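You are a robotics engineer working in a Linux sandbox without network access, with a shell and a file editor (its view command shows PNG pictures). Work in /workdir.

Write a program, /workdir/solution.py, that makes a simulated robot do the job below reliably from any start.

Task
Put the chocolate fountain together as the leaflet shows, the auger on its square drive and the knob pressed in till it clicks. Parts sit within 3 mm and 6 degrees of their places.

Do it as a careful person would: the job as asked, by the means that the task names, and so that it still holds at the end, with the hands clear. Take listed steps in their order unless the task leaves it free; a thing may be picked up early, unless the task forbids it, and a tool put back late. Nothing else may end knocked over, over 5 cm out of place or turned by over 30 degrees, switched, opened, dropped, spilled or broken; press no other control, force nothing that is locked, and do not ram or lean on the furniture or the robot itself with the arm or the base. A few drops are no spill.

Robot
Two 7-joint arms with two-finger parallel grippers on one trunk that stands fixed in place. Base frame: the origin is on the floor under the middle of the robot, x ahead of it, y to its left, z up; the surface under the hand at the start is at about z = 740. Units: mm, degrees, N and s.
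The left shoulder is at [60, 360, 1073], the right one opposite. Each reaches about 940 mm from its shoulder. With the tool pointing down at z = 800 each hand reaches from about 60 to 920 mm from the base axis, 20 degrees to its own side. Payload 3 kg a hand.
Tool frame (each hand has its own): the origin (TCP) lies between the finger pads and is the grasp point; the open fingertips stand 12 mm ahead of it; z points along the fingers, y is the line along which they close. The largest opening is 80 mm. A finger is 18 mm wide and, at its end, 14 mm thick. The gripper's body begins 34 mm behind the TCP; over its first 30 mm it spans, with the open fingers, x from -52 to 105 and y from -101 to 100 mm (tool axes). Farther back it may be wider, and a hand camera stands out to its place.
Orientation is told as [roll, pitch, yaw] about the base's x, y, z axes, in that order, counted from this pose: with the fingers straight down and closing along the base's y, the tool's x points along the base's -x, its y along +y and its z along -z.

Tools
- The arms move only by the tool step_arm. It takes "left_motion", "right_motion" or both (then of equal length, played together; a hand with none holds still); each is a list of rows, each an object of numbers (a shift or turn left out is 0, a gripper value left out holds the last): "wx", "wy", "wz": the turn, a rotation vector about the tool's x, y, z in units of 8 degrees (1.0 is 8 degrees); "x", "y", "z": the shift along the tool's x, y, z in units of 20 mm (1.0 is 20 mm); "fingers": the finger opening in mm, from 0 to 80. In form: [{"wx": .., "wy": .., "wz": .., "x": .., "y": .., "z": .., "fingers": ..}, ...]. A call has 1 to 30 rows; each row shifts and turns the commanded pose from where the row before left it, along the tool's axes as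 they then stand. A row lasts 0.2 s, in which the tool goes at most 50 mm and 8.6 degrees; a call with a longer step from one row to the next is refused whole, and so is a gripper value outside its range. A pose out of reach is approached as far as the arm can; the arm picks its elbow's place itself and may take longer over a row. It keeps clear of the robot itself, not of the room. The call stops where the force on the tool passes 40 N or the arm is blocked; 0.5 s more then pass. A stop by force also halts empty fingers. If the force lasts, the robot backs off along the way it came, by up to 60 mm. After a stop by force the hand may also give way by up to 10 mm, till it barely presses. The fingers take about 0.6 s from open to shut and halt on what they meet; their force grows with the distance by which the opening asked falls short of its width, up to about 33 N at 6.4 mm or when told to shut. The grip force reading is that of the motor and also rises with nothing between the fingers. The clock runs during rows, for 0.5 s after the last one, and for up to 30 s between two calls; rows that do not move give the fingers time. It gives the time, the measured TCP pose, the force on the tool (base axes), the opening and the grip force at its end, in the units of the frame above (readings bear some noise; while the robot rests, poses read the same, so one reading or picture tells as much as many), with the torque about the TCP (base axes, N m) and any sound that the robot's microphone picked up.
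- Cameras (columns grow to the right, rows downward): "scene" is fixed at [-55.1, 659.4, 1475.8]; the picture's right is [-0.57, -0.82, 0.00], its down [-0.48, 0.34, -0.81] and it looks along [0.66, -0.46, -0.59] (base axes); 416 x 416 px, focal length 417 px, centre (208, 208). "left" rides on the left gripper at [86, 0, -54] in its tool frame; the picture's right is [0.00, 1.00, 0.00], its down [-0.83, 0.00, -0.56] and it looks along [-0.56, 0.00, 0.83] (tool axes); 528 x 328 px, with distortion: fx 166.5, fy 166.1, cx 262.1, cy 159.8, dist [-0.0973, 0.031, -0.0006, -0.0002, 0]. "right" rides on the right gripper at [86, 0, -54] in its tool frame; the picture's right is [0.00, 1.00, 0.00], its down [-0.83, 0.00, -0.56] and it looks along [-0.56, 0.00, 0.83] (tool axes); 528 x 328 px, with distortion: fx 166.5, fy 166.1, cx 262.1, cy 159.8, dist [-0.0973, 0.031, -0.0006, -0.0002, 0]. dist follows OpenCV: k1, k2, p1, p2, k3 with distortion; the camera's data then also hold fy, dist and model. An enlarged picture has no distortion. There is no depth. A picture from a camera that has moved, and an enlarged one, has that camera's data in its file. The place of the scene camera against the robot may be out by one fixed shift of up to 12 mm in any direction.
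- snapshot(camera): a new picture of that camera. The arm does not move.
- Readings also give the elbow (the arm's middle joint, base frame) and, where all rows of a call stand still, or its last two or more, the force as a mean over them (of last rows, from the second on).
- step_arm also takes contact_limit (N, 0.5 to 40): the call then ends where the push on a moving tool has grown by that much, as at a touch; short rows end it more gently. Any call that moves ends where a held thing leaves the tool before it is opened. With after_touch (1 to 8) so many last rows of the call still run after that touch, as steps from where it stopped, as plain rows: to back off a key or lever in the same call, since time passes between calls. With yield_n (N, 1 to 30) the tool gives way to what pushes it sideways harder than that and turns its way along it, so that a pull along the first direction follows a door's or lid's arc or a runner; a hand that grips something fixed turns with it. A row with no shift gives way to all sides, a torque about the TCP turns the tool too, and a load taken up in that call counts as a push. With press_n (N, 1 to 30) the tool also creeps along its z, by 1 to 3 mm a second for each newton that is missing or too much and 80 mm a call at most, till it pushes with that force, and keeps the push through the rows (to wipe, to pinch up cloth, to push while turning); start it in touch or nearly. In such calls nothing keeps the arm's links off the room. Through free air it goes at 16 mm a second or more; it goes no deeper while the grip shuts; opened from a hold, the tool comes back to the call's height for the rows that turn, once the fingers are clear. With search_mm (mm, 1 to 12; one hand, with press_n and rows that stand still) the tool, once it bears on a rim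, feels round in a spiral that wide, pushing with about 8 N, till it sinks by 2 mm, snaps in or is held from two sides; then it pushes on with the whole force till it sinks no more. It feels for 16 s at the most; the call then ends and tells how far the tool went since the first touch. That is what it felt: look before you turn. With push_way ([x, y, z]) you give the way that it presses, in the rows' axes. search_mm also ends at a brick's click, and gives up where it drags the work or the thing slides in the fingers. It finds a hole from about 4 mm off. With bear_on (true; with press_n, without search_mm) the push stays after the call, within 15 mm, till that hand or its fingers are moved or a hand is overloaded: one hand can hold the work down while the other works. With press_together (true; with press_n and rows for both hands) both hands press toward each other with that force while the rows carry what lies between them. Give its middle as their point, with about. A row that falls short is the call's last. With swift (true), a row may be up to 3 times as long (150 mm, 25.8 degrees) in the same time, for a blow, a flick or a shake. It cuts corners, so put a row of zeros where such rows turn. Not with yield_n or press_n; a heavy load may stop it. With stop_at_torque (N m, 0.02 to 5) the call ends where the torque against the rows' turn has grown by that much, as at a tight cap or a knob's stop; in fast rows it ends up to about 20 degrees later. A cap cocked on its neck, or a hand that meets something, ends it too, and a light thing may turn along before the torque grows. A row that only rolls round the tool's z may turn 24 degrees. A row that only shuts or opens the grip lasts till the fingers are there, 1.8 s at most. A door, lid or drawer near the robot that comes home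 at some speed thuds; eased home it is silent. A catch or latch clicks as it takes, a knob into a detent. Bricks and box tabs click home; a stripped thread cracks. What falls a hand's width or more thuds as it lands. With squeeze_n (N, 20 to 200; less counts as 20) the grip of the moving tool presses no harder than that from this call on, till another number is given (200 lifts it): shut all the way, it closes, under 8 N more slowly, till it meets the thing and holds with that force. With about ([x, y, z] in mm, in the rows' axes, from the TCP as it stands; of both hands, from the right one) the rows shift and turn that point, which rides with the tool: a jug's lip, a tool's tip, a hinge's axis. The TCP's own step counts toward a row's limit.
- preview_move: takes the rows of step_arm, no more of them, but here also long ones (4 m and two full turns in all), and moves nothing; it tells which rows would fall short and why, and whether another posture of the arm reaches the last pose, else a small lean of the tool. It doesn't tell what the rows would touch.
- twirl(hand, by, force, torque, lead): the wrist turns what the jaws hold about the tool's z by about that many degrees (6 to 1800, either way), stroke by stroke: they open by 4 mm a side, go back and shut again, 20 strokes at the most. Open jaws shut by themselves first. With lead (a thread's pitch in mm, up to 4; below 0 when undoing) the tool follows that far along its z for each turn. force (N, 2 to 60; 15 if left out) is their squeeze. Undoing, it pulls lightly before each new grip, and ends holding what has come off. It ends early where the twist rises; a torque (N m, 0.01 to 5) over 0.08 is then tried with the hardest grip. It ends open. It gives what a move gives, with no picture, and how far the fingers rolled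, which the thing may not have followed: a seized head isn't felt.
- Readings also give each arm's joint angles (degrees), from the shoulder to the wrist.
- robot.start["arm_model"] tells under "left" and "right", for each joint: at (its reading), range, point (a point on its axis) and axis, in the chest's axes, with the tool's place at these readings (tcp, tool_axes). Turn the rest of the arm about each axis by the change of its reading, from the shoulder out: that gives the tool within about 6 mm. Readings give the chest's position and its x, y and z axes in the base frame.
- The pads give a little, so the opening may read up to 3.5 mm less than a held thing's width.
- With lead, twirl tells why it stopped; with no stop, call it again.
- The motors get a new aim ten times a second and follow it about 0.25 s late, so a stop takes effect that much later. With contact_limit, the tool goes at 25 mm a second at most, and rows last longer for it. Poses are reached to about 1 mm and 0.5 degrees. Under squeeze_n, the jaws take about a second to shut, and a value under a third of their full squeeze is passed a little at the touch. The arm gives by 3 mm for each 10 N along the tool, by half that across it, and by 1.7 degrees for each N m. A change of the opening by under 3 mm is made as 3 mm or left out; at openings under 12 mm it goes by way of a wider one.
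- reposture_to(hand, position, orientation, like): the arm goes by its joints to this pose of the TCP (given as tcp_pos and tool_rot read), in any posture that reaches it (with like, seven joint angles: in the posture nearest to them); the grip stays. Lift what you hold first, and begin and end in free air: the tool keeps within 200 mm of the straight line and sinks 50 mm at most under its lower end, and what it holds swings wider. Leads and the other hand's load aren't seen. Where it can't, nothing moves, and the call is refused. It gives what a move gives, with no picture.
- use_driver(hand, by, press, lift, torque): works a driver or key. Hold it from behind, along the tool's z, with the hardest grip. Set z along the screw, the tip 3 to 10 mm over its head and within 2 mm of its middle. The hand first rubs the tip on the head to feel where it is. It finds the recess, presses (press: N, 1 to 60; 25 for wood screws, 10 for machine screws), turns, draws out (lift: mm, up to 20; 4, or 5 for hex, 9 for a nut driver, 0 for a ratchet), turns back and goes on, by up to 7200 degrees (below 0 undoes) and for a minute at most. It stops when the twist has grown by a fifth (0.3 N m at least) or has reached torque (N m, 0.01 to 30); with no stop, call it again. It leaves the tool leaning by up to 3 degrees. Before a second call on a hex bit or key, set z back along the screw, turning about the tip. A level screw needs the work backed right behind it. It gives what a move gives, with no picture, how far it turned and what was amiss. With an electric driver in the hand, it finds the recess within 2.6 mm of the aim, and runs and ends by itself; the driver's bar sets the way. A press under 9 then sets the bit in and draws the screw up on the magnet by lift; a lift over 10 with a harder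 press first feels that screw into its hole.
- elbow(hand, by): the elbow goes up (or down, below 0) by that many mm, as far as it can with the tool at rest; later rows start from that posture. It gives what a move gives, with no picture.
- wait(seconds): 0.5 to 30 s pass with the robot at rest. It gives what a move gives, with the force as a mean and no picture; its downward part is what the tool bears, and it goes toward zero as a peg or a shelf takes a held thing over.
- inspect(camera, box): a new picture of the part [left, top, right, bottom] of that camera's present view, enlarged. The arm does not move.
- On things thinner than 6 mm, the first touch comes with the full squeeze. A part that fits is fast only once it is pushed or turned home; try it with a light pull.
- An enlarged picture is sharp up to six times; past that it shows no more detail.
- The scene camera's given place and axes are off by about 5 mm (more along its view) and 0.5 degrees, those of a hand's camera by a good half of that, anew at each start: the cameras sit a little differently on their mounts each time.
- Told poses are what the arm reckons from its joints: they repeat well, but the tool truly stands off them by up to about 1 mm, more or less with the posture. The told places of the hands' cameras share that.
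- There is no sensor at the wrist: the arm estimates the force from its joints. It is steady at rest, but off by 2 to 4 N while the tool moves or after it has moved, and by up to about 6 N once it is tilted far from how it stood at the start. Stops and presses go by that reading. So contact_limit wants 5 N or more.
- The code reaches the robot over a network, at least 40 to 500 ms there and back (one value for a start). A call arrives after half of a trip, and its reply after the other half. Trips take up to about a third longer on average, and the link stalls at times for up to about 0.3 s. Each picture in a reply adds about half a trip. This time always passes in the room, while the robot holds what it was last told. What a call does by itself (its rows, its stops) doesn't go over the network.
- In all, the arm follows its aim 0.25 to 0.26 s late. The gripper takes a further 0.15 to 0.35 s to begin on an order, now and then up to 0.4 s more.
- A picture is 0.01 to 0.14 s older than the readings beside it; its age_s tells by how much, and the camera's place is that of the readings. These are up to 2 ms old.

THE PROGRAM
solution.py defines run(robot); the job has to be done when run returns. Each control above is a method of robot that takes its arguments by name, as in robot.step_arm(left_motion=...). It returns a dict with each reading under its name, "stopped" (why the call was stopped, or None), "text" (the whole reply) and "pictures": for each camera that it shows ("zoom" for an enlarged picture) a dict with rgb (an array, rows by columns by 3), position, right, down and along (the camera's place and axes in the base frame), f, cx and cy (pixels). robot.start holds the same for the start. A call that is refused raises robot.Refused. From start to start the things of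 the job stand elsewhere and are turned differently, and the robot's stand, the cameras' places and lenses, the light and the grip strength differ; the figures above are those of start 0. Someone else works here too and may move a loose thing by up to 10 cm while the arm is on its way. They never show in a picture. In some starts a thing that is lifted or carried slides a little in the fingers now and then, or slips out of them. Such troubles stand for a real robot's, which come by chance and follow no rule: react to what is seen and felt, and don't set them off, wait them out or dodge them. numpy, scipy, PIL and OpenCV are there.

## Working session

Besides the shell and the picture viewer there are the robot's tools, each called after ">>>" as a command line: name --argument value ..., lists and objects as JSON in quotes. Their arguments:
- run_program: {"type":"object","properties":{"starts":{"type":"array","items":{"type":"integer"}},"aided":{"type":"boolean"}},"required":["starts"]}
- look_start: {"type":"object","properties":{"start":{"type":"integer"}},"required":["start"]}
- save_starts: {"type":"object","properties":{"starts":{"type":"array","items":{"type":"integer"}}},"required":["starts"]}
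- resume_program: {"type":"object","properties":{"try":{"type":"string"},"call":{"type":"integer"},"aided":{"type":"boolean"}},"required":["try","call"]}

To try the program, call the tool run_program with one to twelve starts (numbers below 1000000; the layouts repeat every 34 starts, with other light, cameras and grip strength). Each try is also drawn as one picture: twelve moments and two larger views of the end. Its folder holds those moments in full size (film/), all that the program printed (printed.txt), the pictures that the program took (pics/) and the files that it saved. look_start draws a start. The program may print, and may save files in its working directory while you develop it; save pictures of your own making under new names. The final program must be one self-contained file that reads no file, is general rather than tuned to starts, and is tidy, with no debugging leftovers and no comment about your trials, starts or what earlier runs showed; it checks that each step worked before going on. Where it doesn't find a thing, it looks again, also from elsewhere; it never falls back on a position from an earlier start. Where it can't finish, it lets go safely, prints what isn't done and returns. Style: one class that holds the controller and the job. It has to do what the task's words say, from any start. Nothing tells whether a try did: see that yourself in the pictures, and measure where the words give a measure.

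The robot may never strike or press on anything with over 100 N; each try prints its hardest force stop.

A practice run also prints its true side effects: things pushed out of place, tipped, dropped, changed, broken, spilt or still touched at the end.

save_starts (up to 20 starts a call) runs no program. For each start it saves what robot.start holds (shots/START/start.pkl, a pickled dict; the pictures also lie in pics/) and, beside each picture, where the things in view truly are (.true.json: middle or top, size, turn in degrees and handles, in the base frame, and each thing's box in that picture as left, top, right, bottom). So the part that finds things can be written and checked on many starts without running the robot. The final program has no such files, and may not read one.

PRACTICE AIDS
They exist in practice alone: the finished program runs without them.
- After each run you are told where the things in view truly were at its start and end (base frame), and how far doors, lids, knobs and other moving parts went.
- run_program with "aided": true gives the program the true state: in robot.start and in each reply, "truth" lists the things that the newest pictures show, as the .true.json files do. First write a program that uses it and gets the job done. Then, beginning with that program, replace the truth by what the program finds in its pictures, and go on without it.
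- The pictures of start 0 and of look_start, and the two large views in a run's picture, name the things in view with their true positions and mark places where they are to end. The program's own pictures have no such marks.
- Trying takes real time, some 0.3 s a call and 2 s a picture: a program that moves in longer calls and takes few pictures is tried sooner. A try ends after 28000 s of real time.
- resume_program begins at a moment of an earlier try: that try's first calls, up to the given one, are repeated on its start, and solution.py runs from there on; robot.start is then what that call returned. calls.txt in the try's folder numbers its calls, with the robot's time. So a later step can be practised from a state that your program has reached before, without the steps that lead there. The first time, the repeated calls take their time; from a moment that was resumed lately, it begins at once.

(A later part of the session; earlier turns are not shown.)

View /tmp/m.png

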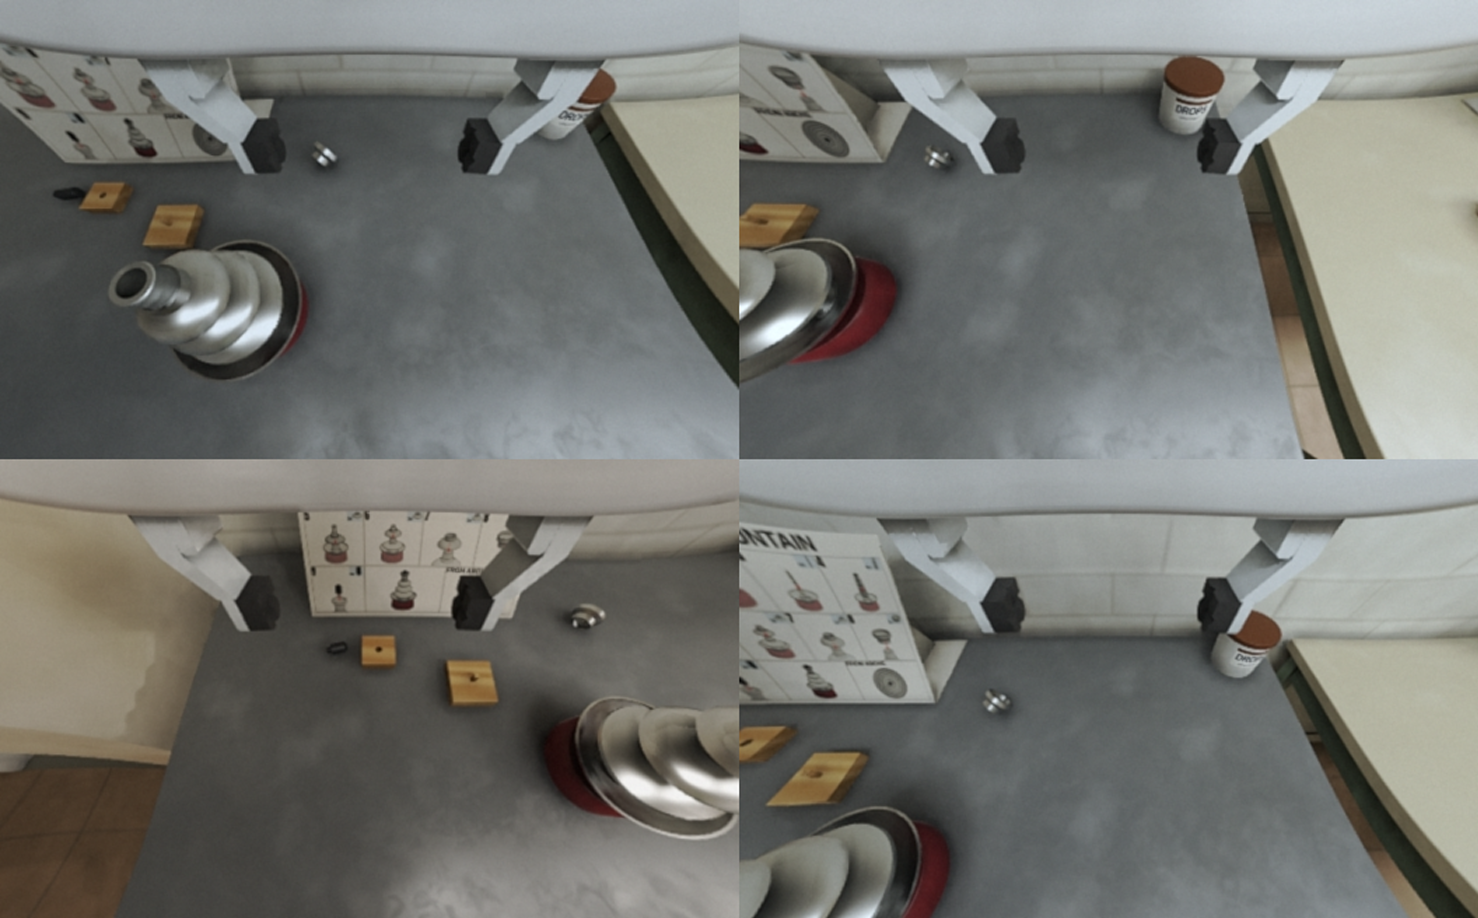

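```bash
cd /workdir && wc -l src/*.py && cat src/a_head.py src/b_geom.py
```

```text
  263 src/a_head.py
  125 src/b_geom.py
  257 src/c_vis.py
  158 src/d_mot.py
  245 src/e_look.py
  117 src/f_plan.py
  191 src/g_job.py
   80 src/h_top.py
 1436 total
"""Put the chocolate fountain together with two arms and their hand cameras.

Each part is found by matching its known outline to the pictures, taken by a grip that clears its
neighbours, measured again in the fingers, lowered onto the fountain by feel and checked by eye.
Units are mm, degrees and N. A pose is [x, y, z, roll, pitch, yaw]; a frame is a 4 x 4 matrix.
"""
import itertools

import cv2
import numpy as np
from scipy.optimize import least_squares
from scipy.sparse.csgraph import dijkstra
from scipy.spatial.transform import Rotation

TABLE = 740.0
SIDE = {"left": 1, "right": -1}
OTHER = {"left": "right", "right": "left"}
DOWN = np.diag([-1.0, 1.0, -1.0, 1.0])
UP = np.array([0.0, 0.0, 1.0])
GRIP = np.array([[-1, 0, 0, 0], [0, 1, 0, 0], [0, 0, -1, 6], [0, 0, 0, 1.0]])  # the tool, from its pads' middle
PARK = {hand: np.array([340.0, 470 * side, 1080, 0, 0, 0]) for hand, side in SIDE.items()}
OPEN = 80.0
RELEASE = 10.0  # how much wider than a part the fingers open to let it go
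LOOK = 65.0  # height over a grip from which the thing is measured
HOVER = 22.0  # height over the fountain at which a part is lined up
STAND = 22.0  # height of the auger's foot on its stand
STRAY = 100.0  # how far a thing may be from where it was last seen
SURE = 0.58  # the share of its edges that a thing has to show to count as found
PITCHES = (0, -12, -24, -33, -39, -50, 15, 30, 42, 55)
LEVELS = (0, 20, 50, 80)  # heights at which a fallen part may rest on other things
RIGHTING = (45, 55)  # pitches from which the wrist can stand a lying part up

# How the colour changes across an edge, going outward, as weights on red, green and blue.
ANY = (0, 0, 0)
DARK_IN = (0.33, 0.33, 0.33)
BRIGHT_IN = (-0.33, -0.33, -0.33)
RED_IN = (-1, 1, 0)
RED_OUT = (1, -1, 0)
WOOD_IN = (-0.7, 0, 0.7)


def tier_shape(bore, rim):
    collar = bore + 3.5
    return dict(
        profile=[(bore, 16), (bore + 6, 0), (rim, 0), (rim - 1, 3), (0.6 * rim + 0.4 * collar, 13),
                 (collar, 19), (collar, 32), (bore, 32)],
        rings=[(bore, 32, DARK_IN), (collar, 32, ANY), (collar, 19, ANY), (rim, 0.5, ANY)],
        walls=[(collar, 19, 32, ANY)],
        marks=[(bore, 32, DARK_IN), (bore, 32, DARK_IN), (rim - 4, 5, BRIGHT_IN)])


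def stand_shape(half, height):
    return dict(profile=[(0, 0), (half, 0), (half, height), (0, height)], square=True,
                squares=[(half, height, ANY), (half, 0, ANY)], silhouette=WOOD_IN, marks=[(1.12 * half, height - 4, WOOD_IN)],
                blur=5, turns=range(0, 90, 3))


# Things in their own frames. profile: (radius, height) corners of the solid. rings, squares: level
# edges (radius, height, colour). walls: cylinders (radius, bottom, top, colour) whose sides show.
# flight: a helix (radius, top, lead). marks: rings that still show in a wide picture. turns: the
# yaws that look different. enough: the share of its edges that a fit has to meet.
SHAPES = {
    "base": dict(
        profile=[(0, 0), (78, 0), (78, 35), (70, 50), (50.2, 50), (50.2, 58), (48, 58), (46, 54),
                 (46, 50), (4, 50), (4, 74), (2, 77), (0, 77)],
        rings=[(48.0, 58, DARK_IN), (50.2, 58, RED_OUT)],
        marks=[(76, 40, RED_IN), (52, 54, RED_OUT), (45, 54, RED_IN)]),
    "drive": dict(
        profile=[(0, 50), (4, 50), (4, 74), (2.5, 77), (0, 77)], square=True,
        squares=[(2.5, 77, ANY), (4, 74, ANY)], turns=range(0, 90, 4)),
    "basin": dict(
        profile=[(7.4, 0), (46, 0), (48, 9), (88.2, 28), (88.2, 34), (85.2, 34), (84, 30),
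                 (42, 11.5), (42, 4), (29.6, 4), (29.6, 26), (27.8, 26), (26, 22), (26, 4), (7.4, 4)],
        rings=[(88.2, 34, ANY), (85.2, 34, ANY), (29.6, 26, ANY), (7.4, 4, ANY), (42, 11.5, ANY)],
        marks=[(88, 34, BRIGHT_IN), (88, 34, ANY), (42, 11.5, ANY)]),
    "auger stand": dict(stand_shape(40, 22), hull=[(0, 0), (40, 0), (40, 22), (5, 22), (5, 42), (0, 42)]),
    "knob stand": stand_shape(30, 20),
    "auger": dict(
        profile=[(0, 0), (10, 0), (10, 30), (4.5, 30), (4.5, 146.5), (2, 150), (0, 150)],
        hull=[(0, 0), (10, 0), (10, 136), (4.5, 136), (4.5, 150), (0, 150)],
        rings=[(10, 0, ANY), (4.5, 147, ANY), (2, 150.5, ANY)],
        walls=[(10, 0, 30, ANY), (4.5, 138, 147, ANY)], flight=(10.25, 135.6, 15),
        turns=range(0, 360, 90), enough=0.4),
    "column": dict(
        profile=[(11, 0), (25.5, 0), (25.5, 57), (22.5, 57), (22.5, 94), (19.5, 94), (19.5, 131),
                 (16.5, 131), (16.5, 167), (15.5, 168), (11, 168)],
        rings=[(11.1, 168, DARK_IN), (16.5, 167, ANY), (19.5, 130, ANY), (22.5, 93, ANY),
               (25.5, 56.8, ANY), (25.5, 0, ANY)],
        walls=[(16.5, 131, 167, ANY), (19.5, 94, 130, ANY), (22.5, 57, 93, ANY), (25.5, 0, 57, ANY)],
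        marks=[(11, 168, DARK_IN), (17, 168, BRIGHT_IN)], blur=1),
    "large tier": tier_shape(23, 68),
    "middle tier": tier_shape(20, 56),
    "small tier": tier_shape(17, 44),
    "crown": dict(
        profile=[(17, 0), (20, 0), (20, 12), (28.1, 19), (28.1, 27), (25, 27), (25, 19), (18.2, 12.8),
                 (6.6, 12.8), (6, 9), (17, 9)],
        rings=[(28.1, 27, ANY), (25, 27, ANY), (6.6, 12.8, ANY), (18.2, 12.8, ANY)],
        marks=[(28, 27, BRIGHT_IN), (28, 27, BRIGHT_IN), (7, 12.8, DARK_IN)]),
    "knob": dict(
        profile=[(0, 0), (4.7, 0), (5.7, 1.2), (5.7, 9), (11, 9), (11, 35), (6, 39), (0, 39)],
        rings=[(4.7, 0, ANY), (5.7, 1.2, ANY), (11, 9, ANY), (11, 35, ANY), (6, 39, ANY)],
        walls=[(5.7, 1.2, 9, ANY), (11, 9, 35, ANY)], silhouette=ANY, enough=0.45),
    "tub": dict(profile=[(0, 0), (50, 0), (53, 98), (57, 98), (57, 110), (0, 110)],
                rings=[(57, 110, ANY), (57, 98, ANY)], silhouette=RED_IN, marks=[(56, 106, RED_IN)]),
}

# Parts on their sides. axis: its height at the middle and its slope. marks: the sides, so long.
# hold: where along it the fingers take it. shifts: the places, skews and rolls of other grips.
ACROSS = [*range(-6, 7, 2), *range(174, 187, 2)]
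LYING = {
    "knob": dict(axis=(11, 0), marks=[(13, 11, DARK_IN)], blur=2.5, turns=range(0, 360, 6), hold=33,
                 shifts=((16, 23, 30), range(-180, 180, 15), (0, -8, 8))),
    "auger": dict(axis=(10, 0), marks=[(9, 10, BRIGHT_IN)], blur=2.5, length=130, turns=ACROSS, hold=122,
                  shifts=((10, 40, 70, 100, 128), (0, 180), (0, -8, 8))),
    "column": dict(axis=(23.2, 4.6), marks=[(22, 23, ANY)], blur=3, length=150, turns=ACROSS, hold=149,
                   shifts=((15, 45, 75, 112, 149), (0, 180), (0, -8, 8))),
}

# The leaflet's steps. onto: what the part is aimed at. seat: its foot's height over the table when
# home. entry: that height where it first meets the fountain. tip: how low the fingertips take it.
STEPS = {
    "basin": dict(onto="base", seat=50, entry=77, tip=17.3, width=59, spares=[8], pitches=(0, -10, 10)),
    "auger": dict(onto="drive", seat=54, entry=77, tip=112, width=20, pitches=PITCHES[:-2],
                  spares=[18, 9], twists=(0, 12, -12, 25, -25)),
    "column": dict(onto="basin", seat=54, entry=204, tip=140, width=33, pitches=PITCHES[:-2],
                   spares=[18, 9]),
    "large tier": dict(onto="column", seat=94, entry=222, tip=21, width=53, slides=70),
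    "middle tier": dict(onto="column", seat=131.3, entry=222, tip=21, width=47, slides=35),
    "small tier": dict(onto="column", seat=168, entry=222, tip=21, width=41, slides=5),
    "crown": dict(onto="column", seat=212.7, entry=222, tip=14, width=56),
    "knob": dict(onto="crown", seat=217, entry=240, width=22, slides=4, spares=[18, 9]),
}
TIERS = ("large tier", "middle tier", "small tier")
SOUGHT = ("base", "basin", "auger stand", "knob stand", "crown", "large tier", "middle tier",
          "small tier", "column", "tub", "knob")
LEAFLET_HALF, LEAFLET_TOP, LEAFLET_LEAN, WALL_BEHIND = 210.0, 265.0, np.radians(30), 200.0
CELL, PAD = 0.25, 110.0


def frame_at(point, yaw=0.0, pitch=0.0, roll=0.0):
    frame = np.eye(4)
    frame[:3, :3] = Rotation.from_euler("xyz", [roll, pitch, yaw], degrees=True).as_matrix()
    frame[:3, 3] = point
    return frame


def tool_frames(poses):
    poses = np.atleast_2d(poses)
    frames = np.tile(np.eye(4), (len(poses), 1, 1))
    frames[:, :3, :3] = Rotation.from_euler("xyz", poses[:, 3:], degrees=True).as_matrix()
    frames[:, :3, 3] = poses[:, :3]
    return frames @ DOWN


def tool_frame(pose):
    return tool_frames(pose)[0]


def carry(frame, points):
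    """Points given in a frame (or in each of a stack of frames), in the frame's parent."""
    origin = frame[:3, 3] if frame.ndim == 2 else frame[:, None, :3, 3]
    return np.asarray(points, float) @ np.swapaxes(frame[..., :3, :3], -1, -2) + origin


def local(frame, points):
    return (points - frame[:3, 3]) @ frame[:3, :3]


def shifted(frame, shift):
    return frame_at(shift) @ frame


def moved(pose, shift):
    return pose + np.r_[shift, 0, 0, 0]


def unit(vectors):
    return vectors / (np.linalg.norm(vectors, axis=-1, keepdims=True) + 1e-9)


def wrap(angle, period=360.0):
    return (angle + period / 2) % period - period / 2


def heading(vector):
    return np.degrees(np.arctan2(vector[..., 1], vector[..., 0]))


def lean(frame):
    return np.degrees(np.arccos(np.clip(frame[2, 2], -1, 1)))


def radius_of(name):
    return max(radius for radius, _ in SHAPES[name]["profile"])


def height_of(name):
    return max(z for _, z in SHAPES[name]["profile"])


def middle_of(name, frame):
    return carry(frame, UP * height_of(name) / 2)


def lies(frame):
    return lean(frame) > 45


def yaw_of(frame):
    """How a thing is turned; if it lies, the way its foot points."""
    return heading(-frame[:3, 2] if lies(frame) else frame[:3, 0])


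def resting(name, point, yaw, lying=False):
    """A thing's frame on the table, with its middle over the point."""
    if not lying:
        return frame_at([point[0], point[1], TABLE], yaw)
    height, slope = LYING[name]["axis"]
    return frame_at([point[0], point[1], TABLE + height], yaw, -90 - slope) @ frame_at(-height_of(name) / 2 * UP)


def spun(frame, turn):
    """The frame turned about its own z."""
    return frame @ frame_at([0, 0, 0], turn)


def tipped(name, frame, yaw, pitch=0.0, roll=0.0):
    """The frame turned about the thing's middle, by angles about the base's axes."""
    middle = middle_of(name, frame)
    return frame_at(middle, yaw, pitch, roll) @ frame_at(-middle) @ frame


def settled(name, frame):
    """The frame laid flat on the table."""
    lying = name == "knob" or name in LYING and lies(frame)
    flat = resting(name, middle_of(name, frame), heading(-frame[:3, 2]), lying)
    return spun(flat, heading((np.linalg.inv(flat) @ frame)[:3, 0]))


class Fountain:
    def __init__(self, robot):
        self.robot = robot
        self.reading = robot.start
        self.yaw = {hand: robot.start[hand + "_tool_rot"][2] for hand in SIDE}
        self.shoulder = {hand: np.add(robot.start["arm_model"][hand]["point"][1],
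                                      robot.start["chest position"]) for hand in SIDE}
        self.lens = {hand: robot.start["pictures"][hand] for hand in SIDE}
        self.mount = {hand: np.linalg.inv(self.tool(hand)) @ self.camera_frame(self.lens[hand])
                      for hand in SIDE}
        self.trim = {hand: np.eye(4) for hand in SIDE}
        self.fields = {}
        self.place = {}
        self.lost = set(SOUGHT)
        self.fallen = set()
        self.held = {}
        self.calibrated = set()
        self.leaflet_match = 0.5
        self.turned = {"base": 0}
        self.clicked = False
        self.proof = {}
        self.stack = ["base"]
        self.troubles = np.empty((0, 6))

    # ---- solids and free room ----

    def field(self, name, kind):
        """Signed distance from a thing's profile, on a grid of radius and height."""
        if (name, kind) not in self.fields:
            corners = np.array(SHAPES[name].get(kind, SHAPES[name]["profile"]), float) + [0, PAD]
            width, height = ((corners.max(0) + PAD) / CELL).astype(int)
            solid = np.zeros((height, width), np.uint8)
            cv2.fillPoly(solid, [np.round(corners / CELL).astype(np.int32)], 1)
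            outside, inside = (cv2.distanceTransform(m, cv2.DIST_L2, 5) for m in (1 - solid, solid))
            self.fields[name, kind] = (outside - np.maximum(inside - 1, 0)) * CELL
        return self.fields[name, kind]

    def distance(self, name, frame, points, kind="profile", spread=0.0):
        """Signed distance of the points from a thing that is taken as wider by spread."""
        x, y, z = np.moveaxis(local(frame, points), -1, 0)
        if name == "leaflet":
            front = z * np.sin(LEAFLET_LEAN) - x * np.cos(LEAFLET_LEAN)
            return np.maximum.reduce([front, np.abs(y) - LEAFLET_HALF - 10, z - LEAFLET_TOP]) - spread
        radius = np.maximum(abs(x), abs(y)) if SHAPES[name].get("square") else np.hypot(x, y)
        field = self.field(name, kind)
        rows = np.clip((z + PAD) / CELL + 0.5, 0, field.shape[0] - 1).astype(int)
        return field[rows, np.clip((radius - spread) / CELL + 0.5, 0, field.shape[1] - 1).astype(int)]

    @staticmethod
    def hand_balls(opening):
        """The gripper and wrist as balls (x, y, z, radius) in the tool frame."""
        half, grid = opening / 2, itertools.product
        balls = [(x, s * (half + y), z, 4) for x, s, y, z in grid((-5, 0, 5), (-1, 1), (4, 10), (8, 2, -4))]
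        balls += [(x, s * (half + y), z, 7) for x, s, (y, z) in grid((-4, 4), (-1, 1), ((14, -13), (19, -25)))]
        balls += [(x, y, -44, 10) for x, y in grid((-10, 0, 10), np.linspace(-92, 92, 17))]
        balls += [(0, y, z, 23) for y, z in grid(np.linspace(-82, 82, 7), (-64, -86))]
        balls += [(-38, 0, -64, 19), (-38, 0, -85, 19), (93, 0, -63, 19), (68, 0, -75, 10), (45, 0, -85, 10),
                  (0, 0, -137, 48), (-45, 45, -130, 26), (-45, -45, -130, 26), (0, 0, -195, 56), (0, 0, -245, 52)]
        return np.array(balls, float)

    @staticmethod
    def skin(name, frame):
        """Points spread over a thing's surface."""
        corners = np.array(SHAPES[name].get("hull", SHAPES[name]["profile"]), float)
        points = []
        for a, b in zip(corners, np.roll(corners, 1, 0)):
            for radius, z in np.linspace(a, b, int(np.linalg.norm(b - a) / 18) + 1, endpoint=False):
                turn = np.linspace(0, 2 * np.pi, int(radius / 3) + 4, endpoint=False)
                points += [(radius * np.cos(t), radius * np.sin(t), z) for t in turn]
        return carry(frame, points)

    def posture(self, hand, poses):
        """Elbow and wrist for each pose, with the elbow up, and the slack left to the joints' limits."""
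        poses = np.atleast_2d(poses)
        frames, shoulder = tool_frames(poses), self.shoulder[hand]
        along = frames[:, :3, 2]
        flange = frames[:, :3, 3] - 207 * along
        forearm = unit(flange - shoulder)
        for _ in range(4):
            out = unit(forearm - along * (forearm * along).sum(1, keepdims=True))
            wrist = flange - 88 * out
            span = np.linalg.norm(wrist - shoulder, axis=1, keepdims=True)
            line = (wrist - shoulder) / span
            rise = unit(UP - line * line[:, 2:])
            part = np.clip((span ** 2 + 326.6 ** 2 - 392.8 ** 2) / (2 * span), -326.6, 326.6)
            height = np.sqrt(326.6 ** 2 - part ** 2)
            elbow = shoulder + part * line + height * rise
            dip = np.arctan2(height, span - part) + np.radians(12.1)
            forearm = np.cos(dip) * line - np.sin(dip) * rise
        twist = np.degrees(np.arctan2(-(out * frames[:, :3, 1]).sum(1), -(out * frames[:, :3, 0]).sum(1)))
        rough = poses[:, 5] - heading(wrist - shoulder)
        twist = SIDE[hand] * (rough + wrap(twist - rough))
        bend = np.degrees(np.arccos(np.clip((forearm * along).sum(1), -1, 1)))
        limits = [0.5 * (716 - span[:, 0]), 0.5 * (span[:, 0] - 230), twist + 195, 100 - twist, bend - 12, 150 - bend]
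        return elbow, wrist, np.min(limits, axis=0)

    def arm_balls(self, hand, poses, opening):
        elbow, wrist, slack = self.posture(hand, poses)
        tool = self.hand_balls(opening)
        centres = carry(tool_frames(poses), tool[:, :3])
        share = np.linspace(0, 1, 9)[None, :, None]
        forearm = wrist[:, None] * (1 - share) + elbow[:, None] * share
        return np.hstack([centres, forearm]), np.r_[tool[:, 3], np.full(9, 68.0)], slack

    def room(self, hand, poses, opening=OPEN, load=None, skip=(), floor=0.0, far=None):
        """The gap that arm and load (name, grip) leave at each pose; the joints' limits count as walls.

        The things in skip are left out, and fingers and load may come nearer to the table by floor.
        The other hand is at the pose far, or else parked.
        """
        poses = np.atleast_2d(poses)
        centres, radii, slack = self.arm_balls(hand, poses, opening)
        result, within = 3 + 2 * slack, slack > -15
        if not within.any():
            return result
        centres = centres[within]
        far_centres, far_radii, _ = self.arm_balls(OTHER[hand], PARK[OTHER[hand]] if far is None else far, OPEN)
        big, far_big = radii > 15, far_radii > 15
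        apart = np.linalg.norm(centres[:, big, None] - far_centres[0, far_big], axis=-1)
        gaps = [result[within], (apart - radii[big, None] - far_radii[far_big]).min((1, 2)) - 25]
        if load:
            extra = carry(tool_frames(poses[within]), self.skin(*load))
            centres, radii = np.hstack([centres, extra]), np.r_[radii, np.zeros(extra.shape[1])]
        gaps.append((centres[..., 2] - radii + floor * (radii < 8)).min(1) - TABLE)
        if "leaflet" in self.place:
            gaps.append(self.place["leaflet"][0, 3] + WALL_BEHIND - (centres[..., 0] + radii).max(1))
        gaps += [(self.distance(name, frame, centres, "hull", STRAY * self.astray(name)) - radii).min(1)
                 for name, frame in self.place.items() if name not in skip]
        result[within] = np.min(gaps, axis=0)
        return result

    @staticmethod
    def path(corners, stride=15.0, turn=6.0):
        """Poses along straight legs through the corners, the first corner left out."""
        legs = []
        for a, b in zip(corners, corners[1:]):
            count = max(np.linalg.norm(b[:3] - a[:3]) / stride, np.abs(b[3:] - a[3:]).sum() / turn, 1)
            legs.append(np.linspace(a, b, int(np.ceil(count)) + 1)[1:])
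        return np.vstack(legs)

    def azimuth(self, hand, point):
        return float(heading(np.asarray(point[:3]) - self.shoulder[hand]))

    def pose_for(self, hand, frame):
        """A tool frame as a pose, its yaw within the turn that this wrist can make."""
        angles = Rotation.from_matrix((frame @ DOWN)[:3, :3]).as_euler("xyz", degrees=True)
        middle = self.azimuth(hand, frame[:3, 3]) - 47 * SIDE[hand]
        return np.r_[frame[:3, 3], angles[:2], middle + wrap(angles[2] - middle)]
```

```bash
cd /workdir && cat src/c_vis.py src/d_mot.py
```

```text
    # ---- pictures ----

    @staticmethod
    def camera_frame(picture):
        u, _, vt = np.linalg.svd(np.stack([picture[axis] for axis in ("right", "down", "along")], 1))
        frame = frame_at(picture["position"])
        frame[:3, :3] = u @ vt
        return frame

    @staticmethod
    def project(view, points):
        x, y, z = np.moveaxis(local(view["frame"], points), -1, 0)
        z = np.maximum(z, 1.0)
        x, y = x / z, y / z
        if view.get("dist") is not None:
            k1, k2, p1, p2, _ = view["dist"]
            square = np.minimum(x * x + y * y, 6.0)
            bulge = 1 + square * (k1 + k2 * square)
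            x, y = (x * bulge + 2 * p1 * x * y + p2 * (square + 2 * x * x),
                    y * bulge + 2 * p2 * x * y + p1 * (square + 2 * y * y))
        return np.stack([view["cx"] - 0.5 + view["f"] * x, view["cy"] - 0.5 + view.get("fy", view["f"]) * y], -1)

    def develop(self, hand, picture):
        """A picture with its true camera frame and its colour gradients."""
        told = self.camera_frame(picture)
        view = dict(picture, told=told, frame=told @ self.trim[hand], hand=hand,
                    tool=self.tool(hand), opening=self.opening(hand))
        view["tone"] = 16 * np.sqrt(picture["rgb"].astype(np.float32) + 4)
        smooth = cv2.GaussianBlur(view["tone"], (0, 0), 1.0)
        view["slope"] = [cv2.Sobel(smooth, cv2.CV_32F, dx, 1 - dx) / 8 for dx in (1, 0)]
        view["noise"] = max(0.8, 3 * float(np.median(np.abs(view["slope"][0]))))
        return view

    def wide_view(self, hand):
        return self.develop(hand, self.robot.snapshot(camera=hand)["pictures"][hand])

    def close_view(self, hand, points, margin):
        """An enlarged picture that holds the points and margin mm around them, or None."""
        lens = self.lens_at(hand, self.pose(hand))
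        around = np.vstack([np.eye(3)[:2], -np.eye(3)[:2]]) * margin
        pixels = self.project(lens, (points[:, None] + around).reshape(-1, 3))
        size = np.array(lens["rgb"].shape[1::-1])
        middle = (pixels.min(0) + pixels.max(0)) / 2
        half = np.maximum(np.ptp(pixels, axis=0) / 2 + 2, size / 12)
        low, high = np.clip(middle - half, 0, size).astype(int), np.clip(middle + half, 0, size).astype(int)
        if (high - low).min() < 20:
            return None
        reply = self.robot.inspect(camera=hand, box=[int(v) for v in (*low, *high)])
        return self.develop(hand, reply["pictures"]["zoom"])

    def outline(self, name, eye):
        """A thing's edges from an eye in its frame: rows of point, tangent, outward step and colour."""
        def edge(points, outward, colour):
            outward, colour = (np.broadcast_to(v, points.shape) for v in (outward, colour))
            return np.hstack([points, unit(np.gradient(points, axis=0)), outward, colour])

        if name == "leaflet":
            slope = np.array([np.tan(LEAFLET_LEAN), 0, 1]) * LEAFLET_TOP
            ends = np.array([[0, -LEAFLET_HALF, 1], [0, LEAFLET_HALF, 1]])
            return np.vstack([edge(np.linspace(*ends, 22), [-1, 0, 0], BRIGHT_IN)] +
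                             [edge(np.linspace(end, end + 0.3 * slope, 16), unit(end), BRIGHT_IN) for end in ends])
        shape, edges = SHAPES[name], []
        bearing, away = np.arctan2(eye[1], eye[0]), np.hypot(eye[0], eye[1])

        def spokes(turn):
            return np.stack([np.cos(turn), np.sin(turn), np.zeros_like(turn)], -1)

        for radius, z, colour in shape.get("rings", ()):
            out = spokes(np.linspace(0, 2 * np.pi, int(np.clip(2.5 * radius, 28, 72)), endpoint=False))
            edges.append(edge(radius * out + z * UP, out, colour))
        for half, z, colour in shape.get("squares", ()):
            for out in spokes(np.arange(4) * np.pi / 2):
                across = np.linspace(-0.85, 0.85, 14)[:, None] * np.cross(UP, out)
                edges.append(edge(half * (out + across) + z * UP, out, colour))
        for radius, low, high, colour in shape.get("walls", ()):
            if away > 1.2 * radius:
                heights = np.linspace(low + 1, high - 1, int(np.clip((high - low) / 1.3, 6, 16)))[:, None]
                for out in spokes(bearing + np.array([-1, 1]) * np.arccos(radius / away)):
                    edges.append(edge(radius * out + heights * UP, out, colour))
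        if "flight" in shape:
            radius, top, lead = shape["flight"]
            turn = np.radians(np.arange(-2460, 0, 12.0))
            flight = edge(radius * spokes(turn) + (top + lead * turn[:, None] / (2 * np.pi)) * UP, spokes(turn), ANY)
            edges.append(flight[np.abs(np.cos(turn - bearing)) < 0.6])
        edges = np.vstack(edges)
        return self.silhouette(name, edges, eye) if "silhouette" in shape else edges

    def silhouette(self, name, edges, eye):
        """Those edges that have the thing on one side only, with its colour against the ground."""
        rays = unit(edges[:, :3] - eye)
        side = unit(np.cross(rays, edges[:, 3:6]))
        line = edges[:, None, :3] + np.arange(-45, 45, 1.0)[:, None] * rays[:, None]
        plus, minus = (self.distance(name, np.eye(4), line + step * side[:, None]).min(1) for step in (1, -1))
        edges[:, 6:9], edges[:, 9:] = side * np.sign(plus - minus)[:, None], SHAPES[name]["silhouette"]
        return edges[np.maximum(plus, minus) > 0.7]

    def in_sight(self, view, points, solids):
        """Which points neither the solids nor the hand's own fingers hide."""
        rays = view["frame"][:3, 3] - points
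        steps = np.r_[np.arange(1.2, 30, 1.2), np.arange(30, 260, 3.0)]
        length = np.linalg.norm(rays, axis=1, keepdims=True)
        samples = points[:, None] + rays[:, None] * np.minimum(steps / length, 0.9)[..., None]
        clear = np.ones(len(points), bool)
        for name, frame in solids.items():
            clear &= self.distance(name, frame, samples).min(1) > -0.45
        near = points[:, None] + rays[:, None] * (1 - np.minimum(np.arange(60, 150, 3.0) / length, 1))[..., None]
        x, y, z = np.moveaxis(local(view["tool"], near), -1, 0)
        side = np.abs(y) - view["opening"] / 2
        finger = (np.abs(x) < 11) & (z < 13.5) & (side > np.where(z > -9, -1, 6)) & (side < np.where(z > -9, 16, 28))
        palm = (np.abs(x) < 22) & (z < -33) & (np.abs(y) < 105)
        pixels = self.project(view, points)
        inside = ((pixels > 4) & (pixels < np.array(view["rgb"].shape[1::-1]) - 5)).all(1)
        return clear & inside & ~(finger | palm).any(1)

    def solids(self, view, name, frame):
        """The thing at this frame, with all else that could stand before it."""
        solids = {other: at for other, at in self.place.items() if other in self.stack or not self.astray(other)}
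        if name in self.stack and name in solids:
            solids.update({other: shifted(solids[other], (frame - solids[name])[:3, 3] * [1, 1, 0]) for other in self.stack})
        if view["hand"] in self.held:
            load, grip = self.load(view["hand"])
            solids[load] = view["tool"] @ grip
        solids[name] = frame
        if name == "leaflet":
            del solids[name]
        eye, middle = view["frame"][:2, 3], frame[:2, 3]
        reach = np.linalg.norm(eye - middle) + 170
        return {other: at for other, at in solids.items() if other == "leaflet"
                or np.linalg.norm(at[:2, 3] - eye) + np.linalg.norm(at[:2, 3] - middle) < reach + 90}

    def edges(self, name, frame, view):
        """The visible edge points with pixel, outward normal in the picture and colour."""
        rows = self.outline(name, local(frame, view["frame"][:3, 3]))
        points = carry(frame, rows[:, :3])
        keep = self.in_sight(view, points, self.solids(view, name, frame))
        rows, points = rows[keep], points[keep]
        pixels = self.project(view, points)
        tangent, outward = (self.project(view, points + 0.1 * rows[:, k:k + 3] @ frame[:3, :3].T) - pixels
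                            for k in (3, 6))
        normals = unit(tangent[:, ::-1] * [1, -1])
        normals *= np.where((normals * outward).sum(1, keepdims=True) < 0, -1, 1)
        return points, pixels, normals, rows[:, 9:]

    @staticmethod
    def contrast(view, pixels, normals, colours):
        """How strongly the picture changes across each edge at the pixels (samples, edges, 2)."""
        spots = np.ascontiguousarray(pixels, np.float32)
        dx, dy = (cv2.remap(slope, spots, None, cv2.INTER_LINEAR) for slope in view["slope"])
        nx, ny, colours = (v.astype(np.float32) for v in (normals[:, :1], normals[:, 1:], colours))
        across, along = dx * nx + dy * ny, dx * ny - dy * nx
        strength = np.where(colours.any(1), (across * colours).sum(-1), np.sqrt((across ** 2).mean(-1)))
        return np.maximum(strength - 0.7 * np.sqrt((along ** 2).mean(-1)), 0)

    def scan(self, name, view, frame, shifts):
        """How well the thing's edges match at each shift of the frame, from 0 to 1."""
        points, _, normals, colours = self.edges(name, frame, view)
        if not len(points):
            return np.zeros(len(shifts))
        keep = slice(None, None, 1 + len(points) // 110)
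        pixels = self.project(view, points[keep] + shifts[:, None])
        strength = self.contrast(view, pixels, normals[keep], colours[keep])
        return (strength / (strength + 3 * view["noise"])).sum(1) / max(strength.shape[1], 25)

    def refine(self, name, view, frame, freedom, pivot=None):
        """Draw the frame onto the edges; gives it with the share of edge points that were met.

        freedom is how far it may be off, along and about its own axes or those of the frame pivot.
        """
        pivot = frame if pivot is None else pivot
        first, change, prior = frame, np.zeros(6), np.diag(1 / np.square(freedom))
        for window in (5.0, 3.5, 2.5, 2.5, 2.5):
            points, pixels, normals, colours = self.edges(name, frame, view)
            if len(points) < 12:
                return first, 0.0
            pull = np.stack([((self.project(view, points + 0.1 * axis) - pixels) * normals).sum(1) * 10
                             for axis in pivot[:3, :3].T], 1)
            scale = max(1.0, 0.25 * float(np.median(np.linalg.norm(pull, axis=1))))
            steps = np.linspace(-window, window, 41)
            strength = self.contrast(view, pixels + scale * steps[:, None, None] * normals, normals, colours)
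            peak = (strength >= np.roll(strength, 1, 0)) & (strength > np.roll(strength, -1, 0))
            peak[[0, -1]] = False
            worth = peak * strength * np.exp(-(steps[:, None] / window) ** 2)
            found = worth.max(0) > view["noise"]
            if found.sum() < 12:
                return first, 0.0
            misses = steps[worth.argmax(0)][found]
            slopes = np.hstack([pull, np.radians(np.cross(local(pivot, points), pull))])[found] / scale
            step = np.zeros(6)
            for _ in range(6):
                weight = 40 / len(misses) / (1 + ((misses - slopes @ step) / (0.3 * window)) ** 2) ** 2
                step = np.linalg.solve(slopes.T @ (weight[:, None] * slopes) + prior,
                                       slopes.T @ (weight * misses) - prior @ change)
            change += step
            frame = pivot @ frame_at(change[:3], *change[:2:-1]) @ np.linalg.inv(pivot) @ first
        return frame, (np.abs(misses) < 1.1).sum() / max(len(points), 40)

    def seek(self, name, view, frames, reach, freedom, axes=None, pivot=None, stiffness=0.0):
        """The best fit within reach of any of the frames, searching along two axes (x and y if None).

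        stiffness is what each degree counts against a fit that leans from the middle one of the frames.
        """
        def merit(fit):
            match = self.scan(name, view, fit[0], np.zeros((1, 3)))[0]
            return match + 0.3 * fit[1] - stiffness * lean(np.linalg.inv(frames[len(frames) // 2]) @ fit[0])

        eye, axes = view["frame"][:3, 3], np.eye(3)[:2] if axes is None else axes
        ray = carry(frames[0], self.outline(name, local(frames[0], eye))[:, :3].mean(0)) - eye
        stride = max(2.2 * np.linalg.norm(ray) / view["f"], reach / 28)
        line = np.arange(-(reach // stride), reach // stride + 1) * stride
        shifts = np.array(list(itertools.product(line, line))) @ axes
        scores = np.array([self.scan(name, view, frame, shifts) for frame in frames])
        starts = [shifted(frames[k], shifts[scores[k].argmax()]) for k in np.argsort(-scores.max(1))[:6]]
        fits = [self.refine(name, view, frame, freedom, pivot) for frame in starts + [frames[len(frames) // 2]]]
        if min(freedom[:3]) > 1:
            best = max(fits, key=merit)[0]
            fits += [self.refine(name, view, shifted(best, depth * unit(ray)), freedom, pivot) for depth in (-4, -2, 2, 4)]
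        return max(fits, key=merit)

    def darkness(self, name, frame, view):
        """The share of a thing's outline that is in sight and has it darker than all around."""
        points, pixels, normals, _ = self.edges(name, frame, view)
        if len(points) < 12:
            return 0.0
        per_mm = view["f"] / np.linalg.norm(points.mean(0) - view["frame"][:3, 3])
        grey = cv2.GaussianBlur(view["rgb"].mean(2).astype(np.float32), (0, 0), 0.5 * per_mm)
        inside, outside = (cv2.remap(grey, np.float32(pixels + step * per_mm * normals)[None], None,
                                     cv2.INTER_LINEAR, borderMode=cv2.BORDER_REPLICATE)[0] for step in (-2, 4))
        dark = (inside < 0.9 * outside) & (inside < 0.8 * np.median(outside))
        return dark.sum() / len(self.outline(name, local(frame, view["frame"][:3, 3])))

    def sweep(self, name, view, level, lying):
        """Frames level mm over the table at which a wide picture shows the thing's marks, best first."""
        shape, cell = (LYING if lying else SHAPES)[name], 2.0
        length = shape.get("length", 0)
        yaws = range(0, 180, 6) if length else [0]
        axes = np.arange(250, 1120, cell), view["frame"][1, 3] + np.arange(-400, 400, cell)
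        grid = np.stack(np.meshgrid(*axes, indexing="ij"), -1)
        size = grid.shape[:2]
        total = np.zeros((len(yaws), *size), np.float32)
        for radius, z, colour in shape.get("marks", ()):
            pixels = self.project(view, np.dstack([grid, np.full(size, TABLE + level + z)]))
            plane = cv2.remap(view["tone"], np.float32(pixels), None, cv2.INTER_LINEAR, borderMode=cv2.BORDER_REPLICATE)
            plane = plane @ np.float32(colour if any(colour) else DARK_IN)
            plane = cv2.GaussianBlur(plane, (0, 0), shape.get("blur", 1.5) / cell)
            dx, dy = (cv2.Sobel(plane, cv2.CV_32F, 1 - k, k) / 8 for k in (1, 0))
            for (layer, yaw), step in itertools.product(zip(total, yaws), range(24)):
                turn = np.radians(yaw + 90 + 180 * step if length else 15 * step)
                c, s = np.float32([np.cos(turn), np.sin(turn)])
                across = dx * c + dy * s if any(colour) else np.abs(dx * c + dy * s)
                strength = np.maximum(across - 0.5 * np.abs(dx * s - dy * c), 0)
                x, y = (radius * np.array([c, s]) + length * (step / 23 - 0.5) * np.array([-s, c])) / cell
                layer += cv2.warpAffine(strength / (strength + 3), np.float32([[1, 0, -y], [0, 1, -x]]), size[::-1])
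        best = total.max(0) / (24 * len(shape.get("marks", [0])))
        peaks = np.argwhere((best == cv2.dilate(best, np.ones((21, 21), np.uint8))) & (best > 0.3))
        return [shifted(resting(name, grid[i, j], yaws[total[:, i, j].argmax()], lying), level * UP)
                for i, j in sorted(peaks, key=lambda peak: -best[tuple(peak)])]

    # ---- readings and moves ----

    def pose(self, hand):
        roll, pitch, yaw = self.reading[hand + "_tool_rot"]
        return np.r_[self.reading[hand + "_tcp_pos"], roll, pitch, self.yaw[hand] + wrap(yaw - self.yaw[hand])]

    def tool(self, hand):
        return tool_frame(self.pose(hand))

    def opening(self, hand):
        return self.reading[hand + "_grip_width"]

    def command(self, hand, rows, **options):
        """Play the rows; gives why they stopped early, or None."""
        self.reading = self.robot.step_arm(**{hand + "_motion": rows}, **options)
        self.yaw[hand] = self.pose(hand)[5]
        heard = [line for line in self.reading["text"].splitlines() if "heard" in line]
        self.clicked |= any("snap" in line or "click" in line for line in heard)
        if hand in self.held and (self.opening(hand) < self.held[hand]["width"] - 5
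                                  or "left the tool" in (self.reading["stopped"] or "")):
            name = self.held[hand]["name"]
            self.let_go(hand, fallen=True)
            raise RuntimeError(f"the {name} slipped out of the fingers")
        return self.reading["stopped"]

    def let_go(self, hand, fallen=False):
        """Open the fingers and rise. Over the fountain's middle the load counts as on it, else as on the table."""
        held = self.held.pop(hand)
        name, frame = held["name"], self.tool(hand) @ held["grip"]
        if np.linalg.norm((frame - self.place["base"])[:2, 3]) < 15 and not lies(frame):
            self.turned[name] = yaw_of(frame)
            self.stack.append(name)
            self.restack(self.place["base"][:3, 3])
        else:
            self.keep(name, settled(name, frame))
            self.fallen.discard(name)
            if fallen:
                self.fallen.add(name)
                self.lost.add(name)
        self.fingers(hand, held["width"] + RELEASE + 2)
        self.rise(hand, 45)
        self.fingers(hand, OPEN)

    def fingers(self, hand, opening):
        self.command(hand, [{"fingers": float(min(opening, OPEN))}, {}, {}])

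    def glide(self, hand, goal, stride=40.0, **options):
        """Move straight to a pose; gives why it stopped early, or None."""
        poses = self.path([self.pose(hand), goal], stride, 7.0)
        for leg in np.array_split(poses, -(-len(poses) // 24)):
            frames = tool_frames(np.vstack([self.pose(hand), leg]))
            steps = np.linalg.inv(frames[:-1]) @ frames[1:]
            turns = Rotation.from_matrix(steps[:, :3, :3]).as_rotvec(degrees=True)
            rows = [dict(zip(("x", "y", "z", "wx", "wy", "wz"), map(float, numbers)))
                    for numbers in np.hstack([steps[:, :3, 3] / 20, turns / 8])]
            stopped = self.command(hand, rows + [{}], **options)
            if stopped:
                return stopped
        return None

    def move(self, hand, goal, stride=40.0, **options):
        """Move straight through free air, and make sure of having arrived."""
        for _ in range(3):
            stopped = self.glide(hand, goal, stride, **options)
            if stopped:
                raise RuntimeError(f"the {hand} arm was stopped: {stopped}")
            miss = np.abs(self.pose(hand) - goal)
            if miss[:3].max() < 4 and miss[3:].max() < 2:
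                return
        raise RuntimeError(f"the {hand} arm fell short")

    def settle(self, hand, goal, tolerance, tip=(0, 0, 0)):
        """Move to a pose near by, and trim it till the tool's point tip is in place."""
        if np.abs(self.pose(hand) - goal).max() > 1.5:
            self.move(hand, goal, 15.0)
        for _ in range(4):
            miss = carry(tool_frame(goal), tip) - carry(self.tool(hand), tip)
            if np.linalg.norm(miss[:2]) < tolerance and abs(miss[2]) < 1:
                break
            self.move(hand, moved(self.pose(hand), 0.8 * miss))

    def rise(self, hand, height):
        self.move(hand, moved(self.pose(hand), height * UP), 15.0)

    def retreat(self, hand):
        """Go straight up above all that stands on the table, drawing the arm in where it must."""
        pose = self.pose(hand)
        inward = unit(np.r_[self.shoulder[hand][:2] - pose[:2], 0])
        for pull in range(0, 200, 20):
            goal = moved(pose, max(1020 - self.lowest(hand), 0) * UP + pull * inward)
            if self.posture(hand, goal)[2][0] > 0:
                return self.move(hand, goal, 25.0)
        return self.rise(hand, 50)

    def load(self, hand):
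        return (self.held[hand]["name"], self.held[hand]["grip"]) if hand in self.held else None

    def lowest(self, hand):
        """The height of the load's lowest point, or else of the grasp point."""
        points = self.skin(*self.load(hand)) if hand in self.held else np.zeros((1, 3))
        return carry(self.tool(hand), points)[:, 2].min()

    def route(self, hand, goal):
        """Corners of a short and roomy way to the goal, or None; a load goes up first, and then across."""
        start = self.pose(hand)
        scale = np.array([1, 1, 1, 3, 3, 3])

        def gaps(poses):
            return self.room(hand, poses, self.opening(hand), self.load(hand), far=self.pose(OTHER[hand]))

        ends, top, nodes = gaps([start, goal]), max(start[2], goal[2]), []
        if ends[1] < 1:
            return None
        for end in (start, goal, (start + goal) / 2):
            inward = unit(self.shoulder[hand][:2] - end[:2])
            heights = [end[2] + 45, top, top + 60, max(top + 120, 980), max(top + 120, 1090)]
            nodes += [np.r_[end[:2] + pull * inward, height, tilt * end[3:5], end[5]]
                      for height, pull, tilt in itertools.product(heights, (0, 110), (0, 1))]
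        nodes += [moved(start, [35 * x, 35 * y, 10]) for x, y in itertools.product((-1, 0, 1), repeat=2)]
        nodes = np.unique(np.round(nodes), axis=0)
        nodes = np.vstack([start, goal, nodes[gaps(nodes) > 8]])
        legs, low = nodes[:, None] - nodes, np.minimum.outer(nodes[:, 2], nodes[:, 2]) < top - 30
        cost = np.linalg.norm(legs * scale, axis=-1) + 80
        cost += 3 * (hand in self.held) * low * np.linalg.norm(legs[..., :2], axis=-1)
        tried = set()
        while True:
            length, before = dijkstra(cost, indices=0, return_predecessors=True)
            if length[1] == np.inf:
                return None
            way = [1]
            while way[0]:
                way.insert(0, before[way[0]])
            if tried >= set(zip(way, way[1:])):
                return nodes[way[1:]]
            for leg in set(zip(way, way[1:])) - tried:
                poses = self.path(nodes[list(leg)])
                near = np.min([gap - 3 + 0.25 * np.linalg.norm(poses[:, :3] - end[:3], axis=1)
                               for gap, end in zip(ends, (start, goal))], axis=0)
                found = gaps(poses)
                blocked = (found < np.minimum(near, 8)).any()
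                cost[leg] += np.inf if blocked else 0.55 * max((np.minimum(near, 35) - found).max(), 0) ** 2
                tried.add(leg)

    def travel(self, hand, goal):
        way = self.route(hand, goal)
        if way is None:
            self.retreat(hand)
            way = self.route(hand, goal)
        if way is None:
            raise RuntimeError(f"no free way for the {hand} arm")
        for corner in way:
            if np.abs(corner - self.pose(hand)).max() > 2:
                self.move(hand, corner, 30.0 if hand in self.held else 45.0)

    def park(self, hand):
        if np.abs(PARK[hand] - self.pose(hand)).max() > 20:
            self.travel(hand, PARK[hand])
```

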